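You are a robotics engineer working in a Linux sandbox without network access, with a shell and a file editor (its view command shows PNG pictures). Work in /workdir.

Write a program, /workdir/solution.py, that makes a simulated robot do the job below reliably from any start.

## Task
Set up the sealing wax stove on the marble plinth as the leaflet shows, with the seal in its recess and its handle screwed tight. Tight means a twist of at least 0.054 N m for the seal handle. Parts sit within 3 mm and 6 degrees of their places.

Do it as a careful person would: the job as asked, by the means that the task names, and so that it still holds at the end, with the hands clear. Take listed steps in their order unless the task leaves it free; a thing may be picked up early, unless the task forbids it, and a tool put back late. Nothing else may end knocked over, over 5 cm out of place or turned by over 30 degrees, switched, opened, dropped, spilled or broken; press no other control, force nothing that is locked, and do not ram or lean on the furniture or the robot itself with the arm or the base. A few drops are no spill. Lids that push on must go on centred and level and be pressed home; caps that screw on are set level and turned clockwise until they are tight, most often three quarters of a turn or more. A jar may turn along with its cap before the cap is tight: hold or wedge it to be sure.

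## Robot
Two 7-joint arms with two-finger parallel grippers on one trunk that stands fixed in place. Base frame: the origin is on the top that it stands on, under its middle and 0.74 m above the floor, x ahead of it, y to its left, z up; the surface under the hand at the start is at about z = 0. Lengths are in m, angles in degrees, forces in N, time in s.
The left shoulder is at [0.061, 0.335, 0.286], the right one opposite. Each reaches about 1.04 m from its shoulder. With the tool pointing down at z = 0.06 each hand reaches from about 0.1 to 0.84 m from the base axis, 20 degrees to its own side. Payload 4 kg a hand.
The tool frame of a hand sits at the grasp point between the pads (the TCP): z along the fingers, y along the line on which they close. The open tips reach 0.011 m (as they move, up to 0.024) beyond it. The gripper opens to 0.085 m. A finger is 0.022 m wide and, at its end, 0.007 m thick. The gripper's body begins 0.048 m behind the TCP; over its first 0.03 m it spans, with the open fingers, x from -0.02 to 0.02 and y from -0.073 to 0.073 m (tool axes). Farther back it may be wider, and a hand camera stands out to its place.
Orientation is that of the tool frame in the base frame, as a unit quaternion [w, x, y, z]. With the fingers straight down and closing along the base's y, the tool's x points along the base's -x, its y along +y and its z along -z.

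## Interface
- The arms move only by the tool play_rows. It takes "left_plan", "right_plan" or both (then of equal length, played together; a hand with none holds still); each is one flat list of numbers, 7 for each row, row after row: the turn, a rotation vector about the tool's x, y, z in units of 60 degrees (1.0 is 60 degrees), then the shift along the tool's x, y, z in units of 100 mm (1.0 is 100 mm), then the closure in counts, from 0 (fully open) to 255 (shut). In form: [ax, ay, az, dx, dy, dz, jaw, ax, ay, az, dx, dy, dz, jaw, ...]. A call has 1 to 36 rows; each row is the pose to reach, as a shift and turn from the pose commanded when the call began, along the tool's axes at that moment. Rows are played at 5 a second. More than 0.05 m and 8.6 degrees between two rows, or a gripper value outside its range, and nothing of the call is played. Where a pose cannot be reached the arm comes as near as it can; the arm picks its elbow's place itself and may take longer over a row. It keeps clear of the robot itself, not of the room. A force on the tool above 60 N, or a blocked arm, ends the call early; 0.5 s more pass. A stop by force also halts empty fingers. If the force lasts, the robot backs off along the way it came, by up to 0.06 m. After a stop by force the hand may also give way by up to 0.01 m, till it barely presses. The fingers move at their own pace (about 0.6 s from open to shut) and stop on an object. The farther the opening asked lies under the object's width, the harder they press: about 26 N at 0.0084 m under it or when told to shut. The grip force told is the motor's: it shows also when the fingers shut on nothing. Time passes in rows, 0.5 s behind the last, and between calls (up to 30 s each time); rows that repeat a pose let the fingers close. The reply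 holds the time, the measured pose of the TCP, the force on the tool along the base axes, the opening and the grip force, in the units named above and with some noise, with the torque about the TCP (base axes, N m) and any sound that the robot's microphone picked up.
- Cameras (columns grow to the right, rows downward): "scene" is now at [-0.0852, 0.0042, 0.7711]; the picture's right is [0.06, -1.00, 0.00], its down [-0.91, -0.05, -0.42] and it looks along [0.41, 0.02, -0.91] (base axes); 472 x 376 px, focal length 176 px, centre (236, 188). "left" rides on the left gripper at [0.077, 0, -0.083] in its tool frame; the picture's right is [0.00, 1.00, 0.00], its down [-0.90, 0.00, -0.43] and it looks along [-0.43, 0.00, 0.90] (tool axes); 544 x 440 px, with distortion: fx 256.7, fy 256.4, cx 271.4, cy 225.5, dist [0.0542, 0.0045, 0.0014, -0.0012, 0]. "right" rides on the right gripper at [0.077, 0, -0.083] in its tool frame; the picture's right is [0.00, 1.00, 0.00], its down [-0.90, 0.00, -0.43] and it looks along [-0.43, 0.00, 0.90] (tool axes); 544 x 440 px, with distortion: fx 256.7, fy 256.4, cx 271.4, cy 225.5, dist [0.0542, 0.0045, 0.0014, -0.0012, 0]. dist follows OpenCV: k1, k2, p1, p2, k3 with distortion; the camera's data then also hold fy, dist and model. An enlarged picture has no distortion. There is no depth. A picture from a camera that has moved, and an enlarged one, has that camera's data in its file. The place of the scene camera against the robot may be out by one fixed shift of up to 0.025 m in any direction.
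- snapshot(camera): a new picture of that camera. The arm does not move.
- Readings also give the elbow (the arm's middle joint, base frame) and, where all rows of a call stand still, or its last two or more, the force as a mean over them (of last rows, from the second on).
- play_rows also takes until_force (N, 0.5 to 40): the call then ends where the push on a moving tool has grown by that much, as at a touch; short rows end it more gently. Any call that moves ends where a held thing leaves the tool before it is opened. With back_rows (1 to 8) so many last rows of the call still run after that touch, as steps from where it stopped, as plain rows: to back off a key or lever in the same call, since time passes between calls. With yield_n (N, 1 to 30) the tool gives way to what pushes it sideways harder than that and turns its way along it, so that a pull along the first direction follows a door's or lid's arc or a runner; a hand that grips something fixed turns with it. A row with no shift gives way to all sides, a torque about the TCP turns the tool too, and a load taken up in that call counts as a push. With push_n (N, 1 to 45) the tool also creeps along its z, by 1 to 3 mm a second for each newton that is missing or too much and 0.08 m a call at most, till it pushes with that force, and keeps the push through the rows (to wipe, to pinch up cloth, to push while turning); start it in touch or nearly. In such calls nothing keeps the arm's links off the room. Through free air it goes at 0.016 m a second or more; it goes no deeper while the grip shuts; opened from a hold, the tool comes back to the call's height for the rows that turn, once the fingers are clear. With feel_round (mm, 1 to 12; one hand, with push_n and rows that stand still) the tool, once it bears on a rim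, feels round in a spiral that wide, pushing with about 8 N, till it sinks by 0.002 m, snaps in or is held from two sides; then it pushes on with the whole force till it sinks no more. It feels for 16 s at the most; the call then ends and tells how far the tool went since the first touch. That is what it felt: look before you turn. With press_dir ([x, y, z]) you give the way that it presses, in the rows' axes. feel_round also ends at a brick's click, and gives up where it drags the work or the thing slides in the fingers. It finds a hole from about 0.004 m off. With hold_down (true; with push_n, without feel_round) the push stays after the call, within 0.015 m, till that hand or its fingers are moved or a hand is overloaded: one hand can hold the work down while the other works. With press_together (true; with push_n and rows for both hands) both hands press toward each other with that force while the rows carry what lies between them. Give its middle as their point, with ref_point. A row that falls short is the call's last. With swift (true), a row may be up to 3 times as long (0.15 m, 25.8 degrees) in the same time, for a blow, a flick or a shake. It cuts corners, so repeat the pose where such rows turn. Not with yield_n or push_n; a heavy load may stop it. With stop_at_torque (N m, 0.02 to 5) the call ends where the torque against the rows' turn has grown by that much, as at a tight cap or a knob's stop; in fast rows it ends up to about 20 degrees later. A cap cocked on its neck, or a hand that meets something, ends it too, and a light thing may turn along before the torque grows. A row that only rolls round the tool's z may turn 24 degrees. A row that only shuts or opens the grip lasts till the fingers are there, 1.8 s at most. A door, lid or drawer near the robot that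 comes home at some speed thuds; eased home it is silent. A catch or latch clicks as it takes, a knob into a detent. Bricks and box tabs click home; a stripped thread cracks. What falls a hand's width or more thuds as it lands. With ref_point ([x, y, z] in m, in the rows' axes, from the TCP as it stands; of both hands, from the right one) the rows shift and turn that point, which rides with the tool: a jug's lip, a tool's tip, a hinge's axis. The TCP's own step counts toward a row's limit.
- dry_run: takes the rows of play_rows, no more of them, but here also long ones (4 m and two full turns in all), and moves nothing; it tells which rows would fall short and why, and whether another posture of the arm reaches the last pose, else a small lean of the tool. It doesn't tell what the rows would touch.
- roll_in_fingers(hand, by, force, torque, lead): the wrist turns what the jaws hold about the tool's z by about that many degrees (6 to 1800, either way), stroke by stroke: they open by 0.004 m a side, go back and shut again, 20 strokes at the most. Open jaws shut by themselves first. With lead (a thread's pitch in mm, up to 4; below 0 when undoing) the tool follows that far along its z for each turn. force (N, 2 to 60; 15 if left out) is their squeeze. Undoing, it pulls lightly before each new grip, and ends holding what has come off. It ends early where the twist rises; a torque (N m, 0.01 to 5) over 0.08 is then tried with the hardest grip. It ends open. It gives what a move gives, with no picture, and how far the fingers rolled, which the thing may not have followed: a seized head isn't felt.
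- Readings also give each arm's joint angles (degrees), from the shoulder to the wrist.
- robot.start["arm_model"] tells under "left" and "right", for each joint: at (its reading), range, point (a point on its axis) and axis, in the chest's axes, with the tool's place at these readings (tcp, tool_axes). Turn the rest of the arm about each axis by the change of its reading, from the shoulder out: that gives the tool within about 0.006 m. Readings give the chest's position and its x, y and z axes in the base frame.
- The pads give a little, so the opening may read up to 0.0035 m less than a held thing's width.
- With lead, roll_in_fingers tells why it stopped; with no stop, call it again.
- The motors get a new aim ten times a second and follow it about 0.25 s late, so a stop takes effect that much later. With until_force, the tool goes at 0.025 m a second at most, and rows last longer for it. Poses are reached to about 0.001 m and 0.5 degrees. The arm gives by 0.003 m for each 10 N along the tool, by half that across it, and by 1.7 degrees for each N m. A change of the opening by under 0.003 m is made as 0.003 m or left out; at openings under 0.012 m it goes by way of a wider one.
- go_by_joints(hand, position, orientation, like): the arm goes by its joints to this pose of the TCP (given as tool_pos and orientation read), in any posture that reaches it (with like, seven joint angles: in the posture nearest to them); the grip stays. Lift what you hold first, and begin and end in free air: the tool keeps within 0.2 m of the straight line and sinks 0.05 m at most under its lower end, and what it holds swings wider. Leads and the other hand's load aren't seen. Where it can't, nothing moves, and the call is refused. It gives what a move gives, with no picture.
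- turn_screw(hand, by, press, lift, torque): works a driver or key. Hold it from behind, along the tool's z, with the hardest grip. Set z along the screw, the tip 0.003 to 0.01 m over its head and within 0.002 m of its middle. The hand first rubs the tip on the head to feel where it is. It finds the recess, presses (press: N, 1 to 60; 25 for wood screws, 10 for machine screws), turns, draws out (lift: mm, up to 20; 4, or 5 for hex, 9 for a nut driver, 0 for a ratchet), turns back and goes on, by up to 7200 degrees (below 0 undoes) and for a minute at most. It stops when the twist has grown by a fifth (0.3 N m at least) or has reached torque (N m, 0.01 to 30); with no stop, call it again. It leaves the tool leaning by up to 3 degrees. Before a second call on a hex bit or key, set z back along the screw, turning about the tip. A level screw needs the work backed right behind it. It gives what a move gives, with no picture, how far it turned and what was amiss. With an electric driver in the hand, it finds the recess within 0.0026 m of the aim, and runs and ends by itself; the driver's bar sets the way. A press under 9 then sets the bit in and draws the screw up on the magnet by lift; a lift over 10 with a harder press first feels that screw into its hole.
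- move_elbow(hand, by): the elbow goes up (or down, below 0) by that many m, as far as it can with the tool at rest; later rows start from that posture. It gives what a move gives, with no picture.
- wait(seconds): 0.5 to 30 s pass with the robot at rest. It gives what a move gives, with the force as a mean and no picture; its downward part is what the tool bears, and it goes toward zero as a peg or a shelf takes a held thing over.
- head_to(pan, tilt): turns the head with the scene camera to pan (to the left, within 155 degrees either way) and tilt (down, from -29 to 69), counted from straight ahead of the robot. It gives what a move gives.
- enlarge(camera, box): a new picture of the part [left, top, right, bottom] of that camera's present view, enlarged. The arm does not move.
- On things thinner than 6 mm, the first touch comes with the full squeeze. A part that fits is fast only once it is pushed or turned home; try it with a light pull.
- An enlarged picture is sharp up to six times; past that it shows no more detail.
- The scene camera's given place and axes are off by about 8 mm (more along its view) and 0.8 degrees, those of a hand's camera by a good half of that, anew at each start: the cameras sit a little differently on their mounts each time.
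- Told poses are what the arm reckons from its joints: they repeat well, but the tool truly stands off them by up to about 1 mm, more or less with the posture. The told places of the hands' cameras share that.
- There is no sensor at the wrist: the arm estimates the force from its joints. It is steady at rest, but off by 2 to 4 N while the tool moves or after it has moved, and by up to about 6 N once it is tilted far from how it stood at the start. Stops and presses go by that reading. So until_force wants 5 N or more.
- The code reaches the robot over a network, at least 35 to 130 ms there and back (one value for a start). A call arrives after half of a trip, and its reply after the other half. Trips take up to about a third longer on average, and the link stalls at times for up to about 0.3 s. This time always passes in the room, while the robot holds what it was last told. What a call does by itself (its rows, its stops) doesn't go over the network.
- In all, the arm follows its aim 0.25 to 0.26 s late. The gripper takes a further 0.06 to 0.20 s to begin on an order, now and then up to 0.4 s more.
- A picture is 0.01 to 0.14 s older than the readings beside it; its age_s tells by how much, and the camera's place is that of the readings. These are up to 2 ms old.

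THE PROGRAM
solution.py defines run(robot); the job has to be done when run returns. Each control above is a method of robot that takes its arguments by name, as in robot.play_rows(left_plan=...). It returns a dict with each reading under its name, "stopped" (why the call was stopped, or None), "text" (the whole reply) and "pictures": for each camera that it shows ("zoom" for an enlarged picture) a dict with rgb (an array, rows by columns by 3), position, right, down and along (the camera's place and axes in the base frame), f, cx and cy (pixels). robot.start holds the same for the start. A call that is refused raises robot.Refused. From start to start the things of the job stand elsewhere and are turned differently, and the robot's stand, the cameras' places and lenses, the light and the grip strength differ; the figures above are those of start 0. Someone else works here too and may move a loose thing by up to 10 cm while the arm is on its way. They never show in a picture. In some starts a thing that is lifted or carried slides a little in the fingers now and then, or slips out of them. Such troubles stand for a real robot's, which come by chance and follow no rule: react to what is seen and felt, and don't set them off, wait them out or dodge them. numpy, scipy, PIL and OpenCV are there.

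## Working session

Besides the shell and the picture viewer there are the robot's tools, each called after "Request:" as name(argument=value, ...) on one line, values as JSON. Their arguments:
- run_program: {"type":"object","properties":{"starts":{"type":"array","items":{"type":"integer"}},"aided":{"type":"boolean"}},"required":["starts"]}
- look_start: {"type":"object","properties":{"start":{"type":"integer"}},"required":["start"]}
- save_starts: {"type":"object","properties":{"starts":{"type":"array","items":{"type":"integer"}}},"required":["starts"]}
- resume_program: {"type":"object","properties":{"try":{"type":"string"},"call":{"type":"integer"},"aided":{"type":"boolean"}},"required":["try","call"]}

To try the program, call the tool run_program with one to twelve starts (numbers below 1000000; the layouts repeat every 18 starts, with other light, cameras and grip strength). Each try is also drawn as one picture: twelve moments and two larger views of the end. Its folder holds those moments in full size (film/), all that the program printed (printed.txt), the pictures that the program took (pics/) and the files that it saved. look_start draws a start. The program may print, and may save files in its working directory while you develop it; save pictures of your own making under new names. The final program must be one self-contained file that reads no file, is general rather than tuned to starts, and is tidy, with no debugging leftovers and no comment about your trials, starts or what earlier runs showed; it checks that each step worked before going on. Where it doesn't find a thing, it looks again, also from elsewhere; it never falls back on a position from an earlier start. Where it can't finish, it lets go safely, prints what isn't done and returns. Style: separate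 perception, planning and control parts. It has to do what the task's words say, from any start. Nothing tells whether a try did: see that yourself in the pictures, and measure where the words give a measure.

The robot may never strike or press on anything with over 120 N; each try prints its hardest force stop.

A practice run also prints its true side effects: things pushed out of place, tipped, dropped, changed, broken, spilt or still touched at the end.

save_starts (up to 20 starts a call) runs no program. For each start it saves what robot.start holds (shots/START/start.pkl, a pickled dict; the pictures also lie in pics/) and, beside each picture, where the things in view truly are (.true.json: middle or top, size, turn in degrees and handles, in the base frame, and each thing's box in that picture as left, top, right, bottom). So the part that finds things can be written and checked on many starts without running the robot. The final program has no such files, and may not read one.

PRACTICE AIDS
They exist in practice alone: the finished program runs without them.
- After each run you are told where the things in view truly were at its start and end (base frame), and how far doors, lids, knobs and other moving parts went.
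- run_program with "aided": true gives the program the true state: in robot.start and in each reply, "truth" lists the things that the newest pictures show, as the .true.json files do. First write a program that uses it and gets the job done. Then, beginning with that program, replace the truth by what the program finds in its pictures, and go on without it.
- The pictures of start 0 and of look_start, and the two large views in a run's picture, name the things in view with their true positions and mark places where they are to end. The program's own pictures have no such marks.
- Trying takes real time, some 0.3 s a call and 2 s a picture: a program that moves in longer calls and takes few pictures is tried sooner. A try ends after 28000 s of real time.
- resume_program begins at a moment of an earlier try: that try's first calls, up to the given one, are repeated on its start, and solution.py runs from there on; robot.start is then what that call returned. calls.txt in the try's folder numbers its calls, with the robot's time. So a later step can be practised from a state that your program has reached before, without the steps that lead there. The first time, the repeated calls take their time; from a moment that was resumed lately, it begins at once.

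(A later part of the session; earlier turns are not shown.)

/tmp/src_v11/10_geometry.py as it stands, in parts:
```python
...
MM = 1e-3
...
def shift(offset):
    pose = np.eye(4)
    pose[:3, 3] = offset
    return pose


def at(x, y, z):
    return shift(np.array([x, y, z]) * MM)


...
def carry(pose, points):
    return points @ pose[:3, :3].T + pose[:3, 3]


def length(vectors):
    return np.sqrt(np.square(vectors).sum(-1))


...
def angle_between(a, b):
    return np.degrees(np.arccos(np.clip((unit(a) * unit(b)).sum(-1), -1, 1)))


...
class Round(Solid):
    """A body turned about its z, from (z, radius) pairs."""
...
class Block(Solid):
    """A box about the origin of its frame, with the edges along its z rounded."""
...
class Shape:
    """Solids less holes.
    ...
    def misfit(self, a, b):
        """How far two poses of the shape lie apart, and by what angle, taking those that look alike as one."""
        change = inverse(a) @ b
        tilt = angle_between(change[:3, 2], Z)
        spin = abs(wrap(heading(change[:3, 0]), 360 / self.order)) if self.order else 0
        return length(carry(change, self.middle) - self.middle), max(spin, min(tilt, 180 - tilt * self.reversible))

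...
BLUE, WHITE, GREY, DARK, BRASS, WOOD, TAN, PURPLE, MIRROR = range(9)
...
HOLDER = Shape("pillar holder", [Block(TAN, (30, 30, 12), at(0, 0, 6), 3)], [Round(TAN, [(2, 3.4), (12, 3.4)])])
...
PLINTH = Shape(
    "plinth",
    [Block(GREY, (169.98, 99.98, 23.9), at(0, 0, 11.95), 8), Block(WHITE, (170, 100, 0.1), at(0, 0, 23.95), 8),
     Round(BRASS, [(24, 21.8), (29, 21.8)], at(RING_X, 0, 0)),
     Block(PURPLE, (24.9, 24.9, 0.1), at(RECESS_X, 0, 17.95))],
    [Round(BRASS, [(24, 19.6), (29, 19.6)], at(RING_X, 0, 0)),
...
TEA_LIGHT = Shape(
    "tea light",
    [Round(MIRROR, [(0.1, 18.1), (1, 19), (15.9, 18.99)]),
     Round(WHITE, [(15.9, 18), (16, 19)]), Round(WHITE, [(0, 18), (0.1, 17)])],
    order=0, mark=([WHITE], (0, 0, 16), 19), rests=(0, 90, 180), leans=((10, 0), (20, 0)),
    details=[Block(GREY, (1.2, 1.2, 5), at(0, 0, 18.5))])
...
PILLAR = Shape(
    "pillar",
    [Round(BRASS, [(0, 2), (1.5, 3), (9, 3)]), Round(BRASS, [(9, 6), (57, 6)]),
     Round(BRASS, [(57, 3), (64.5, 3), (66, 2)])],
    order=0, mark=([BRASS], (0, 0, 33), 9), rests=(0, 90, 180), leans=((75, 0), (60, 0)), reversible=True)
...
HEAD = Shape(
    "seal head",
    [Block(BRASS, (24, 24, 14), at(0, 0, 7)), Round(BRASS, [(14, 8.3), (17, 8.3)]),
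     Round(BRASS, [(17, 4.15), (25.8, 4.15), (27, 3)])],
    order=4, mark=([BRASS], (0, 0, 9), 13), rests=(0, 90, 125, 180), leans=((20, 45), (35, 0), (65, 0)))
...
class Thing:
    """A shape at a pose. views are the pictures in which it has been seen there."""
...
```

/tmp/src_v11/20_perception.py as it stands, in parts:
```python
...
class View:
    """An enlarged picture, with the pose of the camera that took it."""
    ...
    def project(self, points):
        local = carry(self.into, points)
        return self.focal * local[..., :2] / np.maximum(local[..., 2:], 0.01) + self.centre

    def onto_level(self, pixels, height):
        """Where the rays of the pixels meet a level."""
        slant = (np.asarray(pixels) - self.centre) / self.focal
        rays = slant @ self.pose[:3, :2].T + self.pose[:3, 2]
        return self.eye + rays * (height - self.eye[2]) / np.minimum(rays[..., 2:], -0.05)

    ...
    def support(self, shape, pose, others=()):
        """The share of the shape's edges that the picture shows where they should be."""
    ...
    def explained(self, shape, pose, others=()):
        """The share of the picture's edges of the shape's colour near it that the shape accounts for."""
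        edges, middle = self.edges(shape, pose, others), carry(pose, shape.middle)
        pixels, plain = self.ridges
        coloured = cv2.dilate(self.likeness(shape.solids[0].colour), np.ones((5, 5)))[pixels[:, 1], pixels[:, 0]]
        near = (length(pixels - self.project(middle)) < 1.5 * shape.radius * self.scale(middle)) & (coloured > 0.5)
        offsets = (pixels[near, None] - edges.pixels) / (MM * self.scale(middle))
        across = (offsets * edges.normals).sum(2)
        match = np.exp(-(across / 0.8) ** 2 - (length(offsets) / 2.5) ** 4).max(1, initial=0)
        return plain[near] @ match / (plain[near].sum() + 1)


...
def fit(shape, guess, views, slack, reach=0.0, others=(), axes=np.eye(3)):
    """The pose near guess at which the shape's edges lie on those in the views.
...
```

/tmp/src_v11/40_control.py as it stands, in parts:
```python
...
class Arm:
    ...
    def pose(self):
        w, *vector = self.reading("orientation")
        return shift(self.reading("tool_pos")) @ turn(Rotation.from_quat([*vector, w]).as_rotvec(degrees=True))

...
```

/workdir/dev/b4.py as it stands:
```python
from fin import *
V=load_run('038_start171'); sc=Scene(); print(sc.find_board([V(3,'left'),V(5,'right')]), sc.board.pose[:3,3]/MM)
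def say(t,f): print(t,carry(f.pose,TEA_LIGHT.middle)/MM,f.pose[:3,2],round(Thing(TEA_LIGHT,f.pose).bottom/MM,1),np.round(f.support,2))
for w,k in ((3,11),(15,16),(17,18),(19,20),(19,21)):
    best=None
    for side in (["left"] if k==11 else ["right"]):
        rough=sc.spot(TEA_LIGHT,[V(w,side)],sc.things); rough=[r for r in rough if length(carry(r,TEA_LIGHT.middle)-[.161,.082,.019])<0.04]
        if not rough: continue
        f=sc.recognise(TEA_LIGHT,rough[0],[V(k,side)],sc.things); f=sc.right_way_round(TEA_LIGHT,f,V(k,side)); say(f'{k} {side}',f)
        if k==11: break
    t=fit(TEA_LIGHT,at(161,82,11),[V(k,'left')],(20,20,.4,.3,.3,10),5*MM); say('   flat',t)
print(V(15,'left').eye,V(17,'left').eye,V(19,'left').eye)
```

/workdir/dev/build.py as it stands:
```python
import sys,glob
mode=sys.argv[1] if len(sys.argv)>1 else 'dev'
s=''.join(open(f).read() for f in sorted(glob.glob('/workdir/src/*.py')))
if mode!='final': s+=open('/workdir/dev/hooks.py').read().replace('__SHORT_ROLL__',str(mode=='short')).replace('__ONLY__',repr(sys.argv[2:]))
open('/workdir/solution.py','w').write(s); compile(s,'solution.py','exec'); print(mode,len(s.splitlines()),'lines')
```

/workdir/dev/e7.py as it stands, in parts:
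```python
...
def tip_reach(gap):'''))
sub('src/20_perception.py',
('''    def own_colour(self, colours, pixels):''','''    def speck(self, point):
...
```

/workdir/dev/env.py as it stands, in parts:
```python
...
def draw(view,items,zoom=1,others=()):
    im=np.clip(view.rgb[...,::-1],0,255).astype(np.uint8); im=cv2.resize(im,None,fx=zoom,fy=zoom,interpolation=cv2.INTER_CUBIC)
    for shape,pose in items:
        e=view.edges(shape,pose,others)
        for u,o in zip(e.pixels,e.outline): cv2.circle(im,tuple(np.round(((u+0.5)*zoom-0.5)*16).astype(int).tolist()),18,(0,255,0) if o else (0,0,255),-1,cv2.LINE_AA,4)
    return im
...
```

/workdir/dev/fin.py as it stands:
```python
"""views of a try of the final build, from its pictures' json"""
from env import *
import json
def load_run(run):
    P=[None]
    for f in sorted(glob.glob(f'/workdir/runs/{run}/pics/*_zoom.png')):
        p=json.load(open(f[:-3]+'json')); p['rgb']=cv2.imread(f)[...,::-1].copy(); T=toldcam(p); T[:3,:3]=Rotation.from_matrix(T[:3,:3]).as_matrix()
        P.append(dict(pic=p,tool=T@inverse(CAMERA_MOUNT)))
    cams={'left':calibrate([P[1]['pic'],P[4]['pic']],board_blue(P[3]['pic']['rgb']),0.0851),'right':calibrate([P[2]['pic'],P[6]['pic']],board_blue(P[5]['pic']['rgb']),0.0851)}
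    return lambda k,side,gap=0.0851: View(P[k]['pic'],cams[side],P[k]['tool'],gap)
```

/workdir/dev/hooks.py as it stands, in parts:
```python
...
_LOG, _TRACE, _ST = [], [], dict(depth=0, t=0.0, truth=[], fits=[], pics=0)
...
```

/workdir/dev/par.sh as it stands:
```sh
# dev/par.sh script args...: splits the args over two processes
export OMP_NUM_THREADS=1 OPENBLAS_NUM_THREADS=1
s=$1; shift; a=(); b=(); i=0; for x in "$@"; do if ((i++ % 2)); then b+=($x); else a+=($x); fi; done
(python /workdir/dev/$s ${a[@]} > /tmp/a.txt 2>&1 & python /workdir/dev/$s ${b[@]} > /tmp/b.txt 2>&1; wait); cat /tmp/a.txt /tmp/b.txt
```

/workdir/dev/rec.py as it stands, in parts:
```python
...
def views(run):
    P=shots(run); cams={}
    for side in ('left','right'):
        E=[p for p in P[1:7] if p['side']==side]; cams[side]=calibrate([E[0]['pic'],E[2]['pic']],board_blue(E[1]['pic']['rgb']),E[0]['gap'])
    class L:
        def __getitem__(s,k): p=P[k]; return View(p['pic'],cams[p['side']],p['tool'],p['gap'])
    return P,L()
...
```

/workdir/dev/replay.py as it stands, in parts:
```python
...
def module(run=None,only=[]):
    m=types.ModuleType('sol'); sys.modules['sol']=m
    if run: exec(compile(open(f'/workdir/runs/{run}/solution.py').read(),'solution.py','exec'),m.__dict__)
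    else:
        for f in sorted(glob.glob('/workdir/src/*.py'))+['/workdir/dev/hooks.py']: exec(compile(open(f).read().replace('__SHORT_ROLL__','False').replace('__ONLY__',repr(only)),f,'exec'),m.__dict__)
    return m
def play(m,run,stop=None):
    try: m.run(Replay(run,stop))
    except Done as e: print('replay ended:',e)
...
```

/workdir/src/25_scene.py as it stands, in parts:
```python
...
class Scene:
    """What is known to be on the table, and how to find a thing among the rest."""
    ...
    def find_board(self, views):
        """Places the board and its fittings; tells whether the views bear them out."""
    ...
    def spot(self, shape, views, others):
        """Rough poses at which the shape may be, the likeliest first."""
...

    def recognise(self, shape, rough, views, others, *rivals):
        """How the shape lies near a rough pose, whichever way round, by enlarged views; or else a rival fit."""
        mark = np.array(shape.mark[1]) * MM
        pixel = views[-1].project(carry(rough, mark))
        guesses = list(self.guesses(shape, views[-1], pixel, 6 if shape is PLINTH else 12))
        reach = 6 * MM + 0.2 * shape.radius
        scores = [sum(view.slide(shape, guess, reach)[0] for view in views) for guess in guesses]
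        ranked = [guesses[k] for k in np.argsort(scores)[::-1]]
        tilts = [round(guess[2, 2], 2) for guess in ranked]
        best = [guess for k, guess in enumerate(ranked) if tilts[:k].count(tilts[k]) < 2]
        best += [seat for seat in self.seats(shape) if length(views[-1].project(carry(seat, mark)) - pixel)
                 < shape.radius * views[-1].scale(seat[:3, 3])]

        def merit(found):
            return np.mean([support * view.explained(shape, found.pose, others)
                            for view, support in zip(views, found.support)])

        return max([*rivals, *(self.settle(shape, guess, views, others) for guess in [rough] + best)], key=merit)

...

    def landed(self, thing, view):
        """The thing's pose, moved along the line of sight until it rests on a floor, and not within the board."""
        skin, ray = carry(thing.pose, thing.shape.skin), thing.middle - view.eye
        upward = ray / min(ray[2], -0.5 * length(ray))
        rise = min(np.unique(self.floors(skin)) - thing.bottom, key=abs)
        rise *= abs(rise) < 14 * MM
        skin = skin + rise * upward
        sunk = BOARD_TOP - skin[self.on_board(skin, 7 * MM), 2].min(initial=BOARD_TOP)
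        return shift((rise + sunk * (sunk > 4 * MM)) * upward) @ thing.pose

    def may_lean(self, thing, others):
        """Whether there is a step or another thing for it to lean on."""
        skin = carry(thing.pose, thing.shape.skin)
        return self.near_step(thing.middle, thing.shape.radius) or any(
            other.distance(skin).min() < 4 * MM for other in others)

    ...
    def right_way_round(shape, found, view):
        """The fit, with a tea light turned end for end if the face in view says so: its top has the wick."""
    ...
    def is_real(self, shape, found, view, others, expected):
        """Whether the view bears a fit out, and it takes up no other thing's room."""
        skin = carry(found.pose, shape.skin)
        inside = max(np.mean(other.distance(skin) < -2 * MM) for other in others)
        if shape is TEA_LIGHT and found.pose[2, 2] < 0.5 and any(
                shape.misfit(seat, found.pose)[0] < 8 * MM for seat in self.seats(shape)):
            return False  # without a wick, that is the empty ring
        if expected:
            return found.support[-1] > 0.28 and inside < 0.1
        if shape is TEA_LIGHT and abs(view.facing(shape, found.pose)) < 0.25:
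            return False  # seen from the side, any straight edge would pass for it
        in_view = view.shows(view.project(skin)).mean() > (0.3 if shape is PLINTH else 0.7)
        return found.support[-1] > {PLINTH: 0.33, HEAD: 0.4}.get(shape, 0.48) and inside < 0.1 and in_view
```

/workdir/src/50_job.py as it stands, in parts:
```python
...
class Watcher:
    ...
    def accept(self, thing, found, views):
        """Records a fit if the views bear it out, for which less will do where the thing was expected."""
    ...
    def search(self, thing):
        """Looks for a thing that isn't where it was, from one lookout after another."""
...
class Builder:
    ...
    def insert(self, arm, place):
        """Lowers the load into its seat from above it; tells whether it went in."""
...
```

View /workdir/dev/v.png

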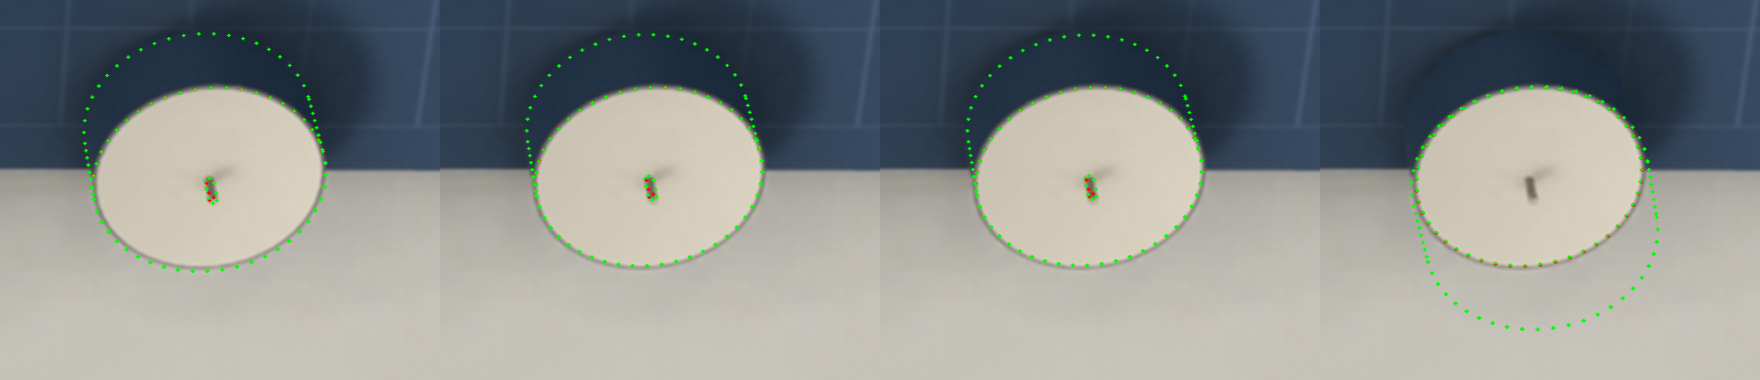

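```bash
cd /workdir/dev && cat > b6.py <<'E'
from rec import *
import re
def tea(r):
    return Shape("tea light",[Round(MIRROR, [(0.1, 18.1), (1, 19), (15.9, 18.99)]),Round(WHITE, [(15.9, 18), (16, r)]), Round(WHITE, [(0, 18), (0.1, 17)])],order=0,details=[Block(GREY, (1.2, 1.2, 5), at(0, 0, 18.5))])
R=(19,18.8,18.6,18.4,18.2); T=[tea(r) for r in R]
for run in sys.argv[1:]:
    P,V=views(run); L=[l for l in open(f'/workdir/runs/{run}/trace.txt') if 'accept(tea light) ok' in l][:2]; pos=np.zeros(3)
    for l in L:
        k=int(re.search(r' p(\d+)',l)[1]); m=re.search(r'\] (d?)\[([^\]]*)\]',l); x=np.array(eval(m[2]))*MM; pos=pos+x if m[1] else x
        g=shift(pos-8*MM*Z); v=V[k]
        F=[fit(t,g,[v],(20,20,.4,.3,.3,10),3*MM) for t in T]; fr=[fit(t,f.pose,[v],(20,20,30,.3,.3,10),0).pose[2,3]/MM-g[2,3]/MM for t,f in zip(T,F)]
        print(run,k,round(pos[2]/MM),np.round([f.support[0] for f in F],2),np.round([v.explained(t,f.pose) for t,f in zip(T,F)],2),np.round(fr,1))
E
timeout 570 bash par.sh b6.py 029_start144 029_start145 029_start146 029_start147 029_start148 029_start149 029_start150 029_start151 029_start152 029_start153 029_start154 029_start155
```

```text
029_start144 9 19 [0.8  0.71 0.53 0.45 0.34] [0.32 0.31 0.27 0.24 0.3 ] [ 1.2  5.1  9.5 13.6 17.7]
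029_start144 15 19 [0.81 0.79 0.68 0.46 0.38] [0.34 0.35 0.35 0.32 0.29] [-0.1  1.3  3.2  5.1  6.9]
029_start146 10 19 [0.63 0.59 0.5  0.42 0.34] [0.43 0.43 0.42 0.4  0.44] [ 1.   3.8  8.9 13.6 18. ]
029_start146 18 19 [0.53 0.59 0.6  0.53 0.46] [0.48 0.49 0.49 0.52 0.52] [-2.7 -1.4  0.3  2.   3.7]
029_start148 9 19 [0.83 0.78 0.6  0.47 0.4 ] [0.41 0.43 0.44 0.47 0.49] [ 0.   3.6  8.2 12.6 16.7]
029_start148 13 19 [0.8  0.79 0.68 0.46 0.37] [0.41 0.41 0.41 0.35 0.32] [-0.1  1.3  3.1  5.   6.8]
029_start150 15 19 [0.81 0.75 0.55 0.45 0.46] [0.42 0.46 0.47 0.54 0.57] [ 0.2  4.   8.7 13.  17.2]
029_start150 21 19 [0.83 0.81 0.67 0.48 0.46] [0.36 0.38 0.42 0.45 0.46] [-0.1  1.4  3.4  5.2  7. ]
029_start152 16 19 [0.82 0.74 0.55 0.46 0.3 ] [0.34 0.35 0.34 0.35 0.38] [ 0.6  4.5  9.1 13.4 17.8]
029_start152 23 19 [0.8  0.78 0.67 0.46 0.38] [0.37 0.38 0.39 0.36 0.34] [-0.2  1.3  3.2  5.3  7.1]
029_start154 9 19 [0.8  0.7  0.53 0.44 0.29] [0.35 0.36 0.35 0.37 0.39] [ 1.5  5.4  9.8 14.1 18.4]
029_start154 13 19 [0.82 0.79 0.63 0.48 0.44] [0.33 0.34 0.39 0.41 0.43] [0.3 1.7 3.7 5.6 7.4]
029_start145 10 19 [0.65 0.55 0.47 0.43 0.4 ] [0.34 0.35 0.36 0.35 0.34] [ 2.3  6.5 10.9 15.3 19.6]
029_start145 17 19 [0.73 0.71 0.59 0.44 0.36] [0.4  0.4  0.39 0.36 0.33] [-0.2  1.3  3.3  5.2  7.1]
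029_start147 9 19 [0.81 0.72 0.54 0.48 0.37] [0.39 0.42 0.43 0.46 0.51] [ 1.   4.8  9.3 13.5 17.6]
029_start147 14 19 [0.8  0.78 0.64 0.43 0.37] [0.38 0.38 0.38 0.33 0.3 ] [0.2 1.6 3.4 5.2 6.9]
029_start149 9 19 [0.81 0.77 0.65 0.59 0.61] [0.37 0.39 0.4  0.4  0.48] [-0.3  3.2  7.9 12.4 16.8]
029_start149 14 19 [0.83 0.81 0.67 0.48 0.43] [0.39 0.4  0.42 0.44 0.44] [-0.   1.5  3.5  5.5  7.3]
029_start151 9 19 [0.58 0.6  0.64 0.61 0.5 ] [0.34 0.38 0.39 0.38 0.36] [-8.4 -4.6 -0.4  3.9  8.5]
029_start151 13 19 [0.77 0.75 0.63 0.47 0.34] [0.41 0.41 0.41 0.39 0.41] [0.1 1.4 3.3 5.2 7. ]
029_start153 10 19 [0.57 0.56 0.48 0.41 0.39] [0.34 0.35 0.36 0.36 0.35] [-0.8  2.7  7.3 12.  16.4]
029_start153 14 19 [0.62 0.68 0.67 0.6  0.5 ] [0.4  0.42 0.43 0.42 0.4 ] [-2.4 -1.   0.5  2.2  4.1]
029_start155 14 19 [0.8  0.72 0.52 0.39 0.29] [0.38 0.38 0.35 0.37 0.39] [ 0.8  4.6  9.1 13.3 17.5]
029_start155 18 19 [0.8  0.79 0.69 0.47 0.38] [0.35 0.35 0.35 0.32 0.29] [-0.3  1.1  3.   4.9  6.8]
```

```bash
cd /workdir && python - <<'E'
import sys; sys.path.insert(0,'dev'); from ed import sub
sub('src/20_perception.py',('''        """The share of the picture's edges of the shape's colour near it that the shape accounts for."""
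''','''        """The share of the picture's edges of the shape's colour near it that the shape accounts for."""
        if shape.solids[0].colour == MIRROR:  # which has no colour of its own
            return 1.0
'''))
E
cd dev; timeout 200 python b4.py | grep -v flat
cat > b7.py <<'E'
"""old against new recognise/settle in a try's own program"""
import replay,sys,inspect,textwrap,io,contextlib,re,numpy as np
src=open('/workdir/src/25_scene.py').read(); NEW=textwrap.dedent(src[src.index('    def landed(self'):src.index('    def may_lean')])
for run in sys.argv[1:]:
    m=replay.module(run); g={}; exec(NEW,m.__dict__,g); new,old,oldx=g['landed'],m.Scene.landed,m.View.explained; st=dict(mode='old',flag=False,depth=0); out=[]
    def landed(s,t,v):
        b=new(s,t,v)
        if st['mode']=='new': return b
        a=old(s,t,v); st['flag']|=abs(a-b).max()>1e-5; return a
    m.Scene.landed=landed
    m.View.explained=lambda s,sh,*a: 1.0 if st['mode']=='new' and sh is m.TEA_LIGHT else oldx(s,sh,*a)
    def wrap(name):
        f=getattr(m.Scene,name)
        def h(s,shape,*a):
            if st['depth']: return f(s,shape,*a)
            st.update(depth=1,flag=False); r=f(s,shape,*a)
            if st['flag'] or shape is m.TEA_LIGHT and name=='recognise':
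                st['mode']='new'; n=f(s,shape,*a); st['mode']='old'; off,tu=shape.misfit(r.pose,n.pose)
                d=lambda F:f"{(m.carry(F.pose,shape.middle)*1e3).round().astype(int)} t{m.angle_between(F.pose[:3,2],m.Z):.0f} s{F.support[-1]:.2f}"
                if (off>0.002 or tu>5) and max(r.support[-1],n.support[-1])>0.38: out.append(f"{run} p{m._ST['pics']} {name[:3]} {shape.name}: {d(r)} -> {d(n)}")
            st['depth']=0; return r
        setattr(m.Scene,name,h)
    wrap('recognise'); wrap('settle')
    with contextlib.redirect_stdout(io.StringIO()): replay.play(m,run)
    print('\n'.join(out+[f"{run} done {len(m._LOG)}"]),flush=True)
E
ls ../runs | grep "^02[5-9]\|^03[2-5]" | tr '\n' ' '
nohup bash par.sh b7.py $(ls ../runs | grep "^029\|^032") > /tmp/b7.txt 2>&1 &
```

```text
0.4232423629378948 [290.49 -66.3   -0.32]
11 left [160.24  81.61  18.97] [-0. -0.  1.] 11.0 [0.52]
16 right [163.1   80.33  20.2 ] [-0.05 -0.02  1.  ] 11.3 [0.54]
18 right [161.38  79.95  18.96] [-0.  0.  1.] 10.9 [0.54]
20 right [161.3   79.98  18.96] [-0.  0.  1.] 10.9 [0.54]
21 right [161.39  79.91  18.96] [-0.  0.  1.] 10.9 [0.54]
[0.4  0.08 0.4 ] [0.41 0.08 0.4 ] [0.41 0.08 0.4 ]
025_start138 025_start139 025_start140 025_start141 025_start142 025_start143 026_start139 027_start140 028_start141 029_start144 029_start145 029_start146 029_start147 029_start148 029_start149 029_start150 029_start151 029_start152 029_start153 029_start154 029_start155 032_start156 032_start157 032_start158 032_start159 032_start160 032_start161 033_start159 034_start161 035_start162 035_start165 
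```

```bash
sleep 560; cat /tmp/a.txt /tmp/b.txt
```

```text
029_start144 done 271
029_start146 p9 rec tea light: [153 176   8] t0 s0.47 -> [161 175  19] t0 s0.38
029_start146 done 254
029_start148 done 227
029_start145 p9 rec tea light: [206  40  32] t109 s0.46 -> [207  41  19] t0 s0.49
029_start145 done 246
029_start147 done 256
029_start149 done 290
```

```bash
sleep 570; cat /tmp/a.txt /tmp/b.txt | grep -v "start14[4-9]"
```

```text
029_start150 done 274
029_start152 done 267
029_start154 done 306
029_start151 done 268
029_start153 done 304
029_start155 done 311
```

```bash
sleep 500; cat /tmp/a.txt /tmp/b.txt | grep -v "start14[4-9]\|start15[0-3]"
```

```text
029_start154 done 306
032_start156 done 610
029_start155 done 311
032_start157 p21 rec tea light: [399 -92  45] t9 s0.58 -> [399 -93  43] t9 s0.62
032_start157 done 550
032_start159 done 356
```

```bash
cd /workdir; for r in $(ls runs | grep "^02[0129]\|^025\|^03[25]"); do grep -h "accept(tea light) NO" runs/$r/trace.txt | sed "s/^.*p\([0-9]*\) .*accept(tea light) NO/$r p\1/"; done | awk '{s=$3; gsub(/[s\[\]]/,"",s); if (s+0>0.33) print}' | head -60; echo; for r in $(ls runs | grep "^02[0129]\|^025\|^03[25]"); do grep -h "accept(tea light) ok s\[[0-9.]*\] \[" runs/$r/trace.txt | sed "s/^.*p\([0-9]*\) .*accept(tea light) ok/$r p\1/"; done | awk '{s=$3; gsub(/[s\[\]]/,"",s); if (s+0<0.66) print}'; cat /tmp/a.txt /tmp/b.txt | grep "start15[89]\|start16"
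```

```text
025_start140 p34 s[0.59] [301.7,-26.3,36.2]
025_start140 p37 s[0.59] [301.7,-26.3,36.2]
025_start140 p39 s[0.61] [300.8,-27.6,36.2]
025_start140 p42 s[0.61] [300.8,-27.6,36.2]
025_start140 p53 s[0.43] [293.4,-14.4,45.8]
025_start140 p55 s[0.37] [-23.4,332.3,18.9]
025_start140 p57 s[0.37] [319.7,-59.3,54.6]
025_start140 p61 s[0.65] [297.1,-30.1,43.0]
025_start140 p61 s[0.65] [297.1,-30.1,43.0]
025_start140 p63 s[0.56] [295.8,-33.0,42.9]
025_start140 p73 s[0.4] [294.0,-21.1,43.0]
025_start142 p26 s[0.45] [202.7,-371.1,21.6]
025_start142 p26 s[0.4] [347.9,-16.9,31.0]
029_start144 p18 s[0.74] d[-10.4,-62.9,-0.0] r[0.1,-0.2,2.8]
029_start144 p21 s[0.74] d[-10.4,-62.9,-0.0] r[0.1,-0.2,2.8]
029_start144 p21 s[0.56] d[43.3,-103.8,36.6] r[23.9,-42.4,76.2]
029_start155 p23 s[0.57] d[-80.6,-11.8,45.8] r[-129.0,-41.8,-99.7]
029_start155 p23 s[0.37] d[-201.7,64.3,-1.6] r[7.2,-35.5,-23.0]

020_start117 p9 s[0.63] [145.2,79.1,12.2]
020_start124 p9 s[0.61] [198.6,37.5,12.9]
021_start110 p10 s[0.64] [151.6,175.1,18.9]
021_start111 p10 s[0.65] [442.2,-26.4,19.1]
022_start127 p17 s[0.65] [208.4,41.5,19.1]
022_start135 p16 s[0.61] [161.8,80.3,19.1]
025_start139 p18 s[0.5] [420.7,-19.8,18.9]
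025_start139 p30 s[0.54] [441.3,53.1,18.9]
025_start139 p39 s[0.53] [441.1,53.0,18.9]
025_start139 p47 s[0.53] [358.2,-13.9,18.9]
025_start140 p9 s[0.62] [211.2,255.9,19.1]
025_start140 p27 s[0.54] [195.9,271.7,18.6]
025_start141 p24 s[0.64] [319.6,-84.1,43.2]
025_start141 p28 s[0.65] [312.6,-79.5,47.1]
025_start142 p16 s[0.56] [214.3,44.1,19.0]
025_start142 p28 s[0.6] [412.5,-221.3,47.1]
029_start146 p10 s[0.64] [152.3,178.4,19.2]
029_start151 p9 s[0.58] [214.3,84.1,19.0]
029_start153 p10 s[0.58] [163.6,78.5,19.0]
032_start158 p24 s[0.58] [303.8,-15.6,61.1]
035_start162 p18 s[0.64] [214.1,198.4,18.9]
032_start158 done 592
032_start159 done 356
```

```bash
cd /workdir/dev; sleep 200; cat /tmp/a.txt /tmp/b.txt | grep "start16"; pkill -f b7.py; sed -i "s/replay.play(m,run)/replay.play(m,run,int(__import__('os').environ.get('STOP',9999)))/" b7.py; STOP=26 timeout 370 bash par.sh b7.py 020_start117 020_start124 021_start110 022_start127 022_start135 022_start128 021_start109 025_start142
```

```text
020_start117 p9 rec tea light: [145  79  12] t77 s0.63 -> [151  80  20] t177 s0.68
020_start117 done 26
021_start110 p9 rec tea light: [148 175   8] t0 s0.56 -> [143 175  17] t175 s0.59
021_start110 done 26
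022_start135 p15 rec tea light: [163  81  19] t0 s0.41 -> [153  78  20] t178 s0.60
022_start135 done 26
021_start109 p16 rec tea light: [209  44  20] t3 s0.56 -> [199  39  20] t177 s0.66
021_start109 done 26
020_start124 p9 rec tea light: [199  37  13] t70 s0.61 -> [205  40   8] t0 s0.67
020_start124 done 26
022_start127 p16 rec tea light: [210  44  19] t0 s0.41 -> [201  40  19] t178 s0.60
022_start127 done 26
022_start128 p9 rec tea light: [154 174  19] t0 s0.42 -> [143 175  20] t177 s0.54
022_start128 done 26
025_start142 p9 rec tea light: [211  42  19] t0 s0.45 -> [202  38  20] t177 s0.51
025_start142 done 26
```

```bash
cd /workdir/dev && cat > b8.py <<'E'
from rec import *
ims=[]
for run,k,true in (('022_start135',15,(161,82)),('020_start117',9,(161,82)),('020_start124',9,(213,45))):
    P,V=views(run); sc=Scene(); sc.find_board([V[3],V[5]]); v=V[k]; row=[]
    f=sc.recognise(TEA_LIGHT,at(*true,11),[v],sc.things); g=fit(TEA_LIGHT,at(*true,11),[v],(20,20,.4,.3,.3,10),5*MM)
    c=v.project(np.array([*true,20])*MM).astype(int)*2
    for F in (f,g):
        print(run,carry(F.pose,TEA_LIGHT.middle)/MM,F.pose[:3,2],np.round(F.support,2)); im=draw(v,[(TEA_LIGHT,F.pose)],2); im=cv2.copyMakeBorder(im,200,200,200,200,0); row.append(im[c[1]:c[1]+400,c[0]:c[0]+400])
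    ims.append(np.vstack(row))
cv2.imwrite('v.png',np.hstack(ims))
E
timeout 500 python b8.py
```

```text
022_start135 [162.2   80.4   31.34] [-0.94 -0.25 -0.24] [0.44]
022_start135 [163.29  80.8   18.99] [0. 0. 1.] [0.41]
020_start117 [160.93  81.7   18.98] [-0. -0.  1.] [0.53]
020_start117 [160.87  81.75  18.98] [-0. -0.  1.] [0.53]
020_start124 [211.94  43.43  18.97] [-0. -0.  1.] [0.45]
020_start124 [211.93  43.41  18.98] [-0. -0.  1.] [0.44]
```

View /workdir/dev/v.png

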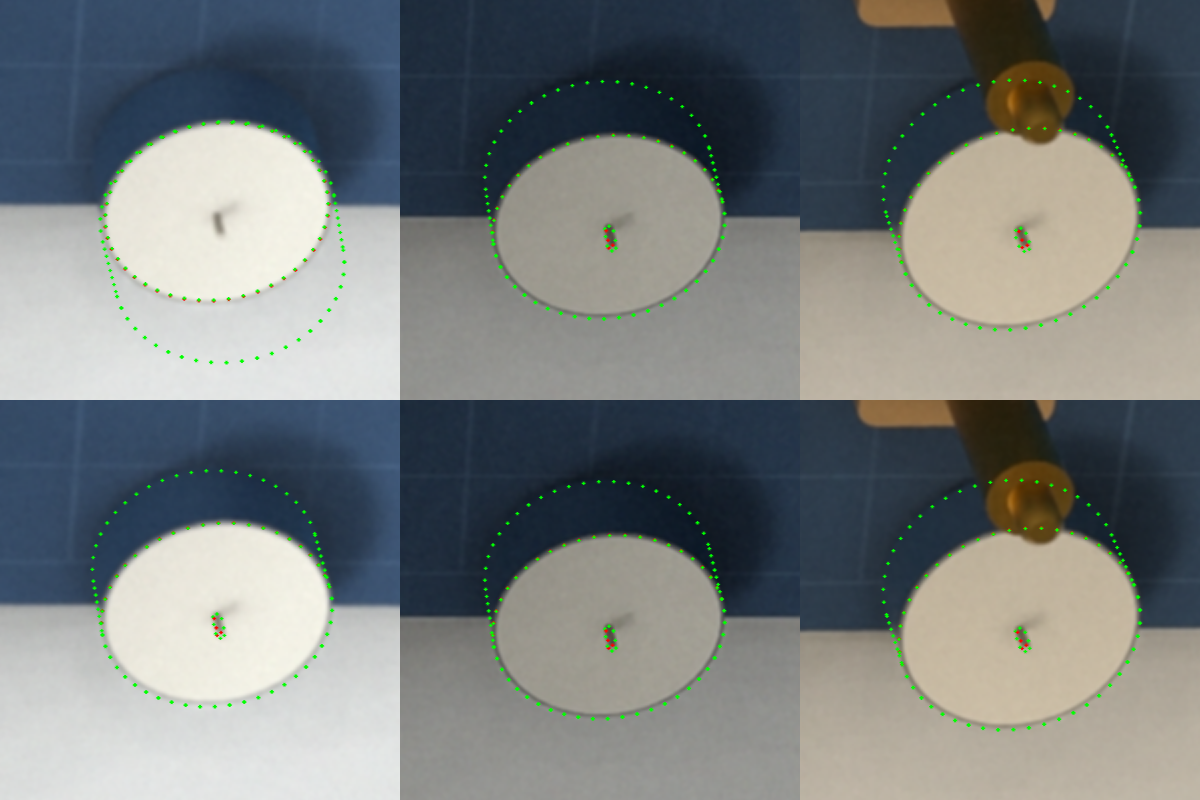

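```bash
cd /workdir && python - <<'E'
import sys; sys.path.insert(0,'dev'); from ed import sub
sub('src/20_perception.py',('''        if shape.solids[0].colour == MIRROR:  # which has no colour of its own
            return 1.0
''',''))
sub('src/25_scene.py',('''        def merit(found):
''','''        def merit(found):
            if shape is TEA_LIGHT:  # its side hardly shows, and its face looks the same at a second, steep tilt
                return np.mean(found.support) * (1 if abs(found.pose[2, 2]) > 0.9 else 0.85)
'''),('''        return found.support[-1] > {PLINTH: 0.33, HEAD: 0.4}.get(shape, 0.48) and inside < 0.1 and in_view''',
'''        wick_shows = shape is TEA_LIGHT and found.pose[2, 2] > 0.9
        least = 0.36 if wick_shows else {PLINTH: 0.33, HEAD: 0.4}.get(shape, 0.48)
        return found.support[-1] > least and inside < 0.1 and in_view'''))
E
cd dev; cat > b9.py <<'E'
"""every tea light sighting of a try's survey, with the present sources"""
from rec import *
import re
for run in sys.argv[1:]:
    P,V=views(run); sc=Scene(); sc.find_board([V[3],V[5]]); L=open(f'/workdir/runs/{run}/trace.txt').read().split('\n'); pic=lambda l:int(re.search(r' p(\d+)',l)[1])
    a=pic([l for l in L if 'accept(plate) ok' in l][0]); TL=[l for l in L if 'accept(tea light) ok' in l]; b=pic(TL[0]); true=np.array(eval(re.search(r'\] \[([^\]]*)\]',TL[0])[1]))
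    sc.things+=[Thing(PILLAR,t.pose@at(0,0,2)) for t in sc.things if t.shape is HOLDER]
    for k in range(a+1,b+1):
        v=V[k]; rough=shift(v.onto_level(v.size/2,0.027)-0.016*Z)
        f=sc.right_way_round(TEA_LIGHT,sc.recognise(TEA_LIGHT,rough,[v],sc.things),v); m=carry(f.pose,TEA_LIGHT.middle)/MM
        if length(m-true)<30 or f.support[0]>0.3: print(run,k,m.round(),'near' if length(m-true)<30 else 'FAR',f"t{angle_between(f.pose[:3,2],Z):.0f} s{f.support[0]:.2f}",sc.is_real(TEA_LIGHT,f,v,sc.things,False),flush=True)
E
timeout 575 bash par.sh b9.py 020_start117 022_start135 029_start153 020_start124 025_start142 021_start109 022_start127 029_start145 021_start110 022_start128 029_start146 021_start115 022_start133 029_start151 021_start122 025_start140 032_start158 032_start160 035_start162 029_start144
```

```text
020_start117 9 [161.  82.  19.] near t0 s0.53 True
029_start153 9 [162.  82.  20.] near t2 s0.43 True
029_start153 10 [164.  79.  19.] near t0 s0.58 True
025_start142 9 [211.  43.  19.] near t2 s0.52 True
025_start142 10 [214.  44.  19.] near t0 s0.59 True
025_start142 12 [ 309. -177.   30.] FAR t90 s0.35 False
025_start142 15 [229.  56.  31.] near t97 s0.12 False
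022_start127 16 [211.  45.  20.] near t3 s0.50 True
022_start127 17 [208.  42.  19.] near t0 s0.67 True
021_start110 9 [156. 175.  19.] near t0 s0.38 True
021_start110 10 [150. 176.  19.] near t0 s0.61 True
029_start146 9 [161. 175.  19.] near t0 s0.38 True
029_start146 10 [153. 178.  19.] near t1 s0.65 True
022_start133 15 [215.  87.  20.] near t3 s0.59 True
022_start133 16 [214.  85.  19.] near t1 s0.69 True
021_start122 9 [215. 254.  19.] near t0 s0.65 True
032_start158 9 [214. 256.  19.] near t0 s0.67 True
035_start162 9 [250. 218.  19.] near t0 s0.80 True
022_start135 15 [163.  81.  19.] near t0 s0.42 True
022_start135 16 [162.  80.  19.] near t1 s0.60 True
020_start124 9 [212.  43.  19.] near t0 s0.46 True
021_start109 16 [209.  44.  20.] near t3 s0.53 True
021_start109 17 [206.  40.  19.] near t1 s0.67 True
029_start145 9 [207.  40.  19.] near t0 s0.49 True
029_start145 10 [207.  41.  19.] near t1 s0.67 True
022_start128 9 [154. 174.  19.] near t0 s0.43 True
022_start128 10 [152. 174.  19.] near t0 s0.62 True
021_start115 9 [210.  84.  20.] near t1 s0.62 True
029_start151 9 [215.  85.  20.] near t2 s0.61 True
025_start140 9 [211. 256.  19.] near t1 s0.65 True
032_start160 9 [211.  44.  19.] near t0 s0.51 True
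032_start160 10 [214.  41.  19.] near t0 s0.69 True
029_start144 9 [247. 219.  19.] near t0 s0.79 True
```

```bash
cd /workdir/dev; cat > c2.py <<'E'
from fin import *
V=load_run('038_start171'); sc=Scene(); sc.find_board([V(3,'left'),V(5,'right')])
rough=[r for r in sc.spot(HEAD,[V(5,'right')],sc.things) if length(carry(r,HEAD.middle)-[.151,-.092,.025])<0.04][0]
f=sc.recognise(HEAD,rough,[V(14,'right')],sc.things); print(carry(f.pose,HEAD.middle)/MM,f.pose[:3,2],f.support)
E
python c2.py; sed -n 80,130p hooks.py; grep -n "def fetch" -A28 ../src/50_job.py
```

```text
[151.98 -95.47  24.45] [-0.  0.  1.] [np.float64(0.6104353465868471)]
        part = arm.load
        if part and then and _left.setdefault(part, _DROPS.get(part.shape.name.split()[-1], 0)) > 0:
            router = s.router(arm, 0)
            way = next(filter(None, (router.route(arm.joints, e, 0) for e in end_postures(arm.chain, arm.side, arm.joints, target, then))), None)
            if way:
                _left[part] -= 1; way = np.array([arm.joints] + way); rng = np.random.default_rng(int(_ST['t'] * 100))
                run = np.r_[0, np.cumsum(length(np.diff(way, axis=0)))]; cut = min(run[-1], rng.uniform(0.1, 1.15) * run[-1])
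                for q in way[1:][run[1:] < cut]: arm.move_joints(q)
                arm.move_joints(np.array([np.interp(cut, run, c) for c in way.T]))
                _say(f'DROP {part.shape.name} at {_r(part.middle / MM, 0)} bottom {part.bottom / MM:.0f}')
                arm.opening = min(85, arm.grip.width + 22); arm.call('play_rows', **arm.rows([arm.pose] * 4))
                arm.call('play_rows', **arm.rows(line(arm.pose, raised(arm.pose, 0.03)))); arm.set_jaws(0)
        return _travel(s, arm, target, opening, then)
    Arms.travel = _dropping
if _DROPS.get('force'):  # stress test: no grasp at first, then no way on at first
    _plans, _carry_to, _seen = Builder.plans, Builder.carry_to, {}
    def _no_plans(s, part, place):
        _seen[part] = _seen.get(part, 0) + 1
        return iter(()) if _seen[part] == 1 and (part.shape is not PILLAR or len(_seen) == 2) else _plans(s, part, place)
    _refused = {}
    def _no_way(s, arm, goals, height):
        _refused[arm.load.shape] = _refused.get(arm.load.shape, 0) + 1
        if _refused[arm.load.shape] <= 2: _say('FORCED no way'); return None
        return _carry_to(s, arm, goals, height)
    Builder.plans, Builder.carry_to = _no_plans, _no_way
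if _SHORT_ROLL:
    Builder.is_done = lambda s, part: s.watcher.is_seated(part)
if _ONLY:
    def _build(s):
        s.watcher.survey(list(s.steps))
        for part, place in s.steps.items():
            if part.shape.name.split()[-1] in _ONLY: s.install(part, place)
    Builder.build = _build
_run = run
def run(robot):
    start = {k: v for k, v in robot.start.items() if k != 'pictures'}
    try: _run(_Recorder(robot))
    except Exception: _say(_tb.format_exc()); print(_tb.format_exc()[-600:])
    finally:
        _say(f'END cpu {_time.process_time():.0f}')
        if type(robot).__name__ != 'Replay':
            _pickle.dump((start, _LOG), open('log.pkl', 'wb')); open('trace.txt', 'w').write('\n'.join(_TRACE) + '\n')
255:    def fetch(self, part, place):
256-        """Goes to the part, looks at it from close by, and grips it. Gives the arm that has it."""
257-        looked_from = None
258-        for _ in range(5):
259-            for side, grip, _ in self.plans(part, place):
260-                arm, pick = self.arms.take_turn(side), part.pose @ grip.pose
261-                if looked_from == side and effort(arm.pose, pick @ STAND_OFF) < 0.06:
262-                    self.pick(arm, part, grip)
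263-                    return arm
264-                if self.arms.travel(arm, pick @ STAND_OFF, grip.width + FINGER_PLAY, then=[pick]):
265-                    self.watcher.locate(arm, part)
266-                    looked_from = side
267-                    break
268-                self.bad_picks.append((side, pick))
269-            else:
270-                if looked_from or not (arm := next(self.watcher.observers(part.middle), None)):
271-                    break
272-                self.watcher.locate(arm, part)
273-                looked_from, self.bad_picks = arm.side, []
274-        if part not in self.seated:
275-            self.nudge(part)
276-            self.watcher.lose(part)
277-        self.bad_picks, self.fruitless = [], self.fruitless + 1
278-        raise (Trouble if self.fruitless < 5 else Hopeless)(f"no hand can get at the {part.shape.name}")
279-
280-    def nudge(self, part):
281-        """Pushes a part away from what hems it in, if there is a way that hasn't been blocked before."""
282-        def untried(nudge):
283-            return all(effort(start, nudge.start) > 0.1 for start in self.bad_nudges)
```

```bash
cd /workdir && sed -i 's/    Builder.plans, Builder.carry_to = _no_plans, _no_way/    Builder.plans = _no_plans\n    if _DROPS["force"] == 1: Builder.carry_to = _no_way/' dev/hooks.py && cp -r src /tmp/src_v12 && python dev/build.py dev force=2
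```

```text
dev 2227 lines
```

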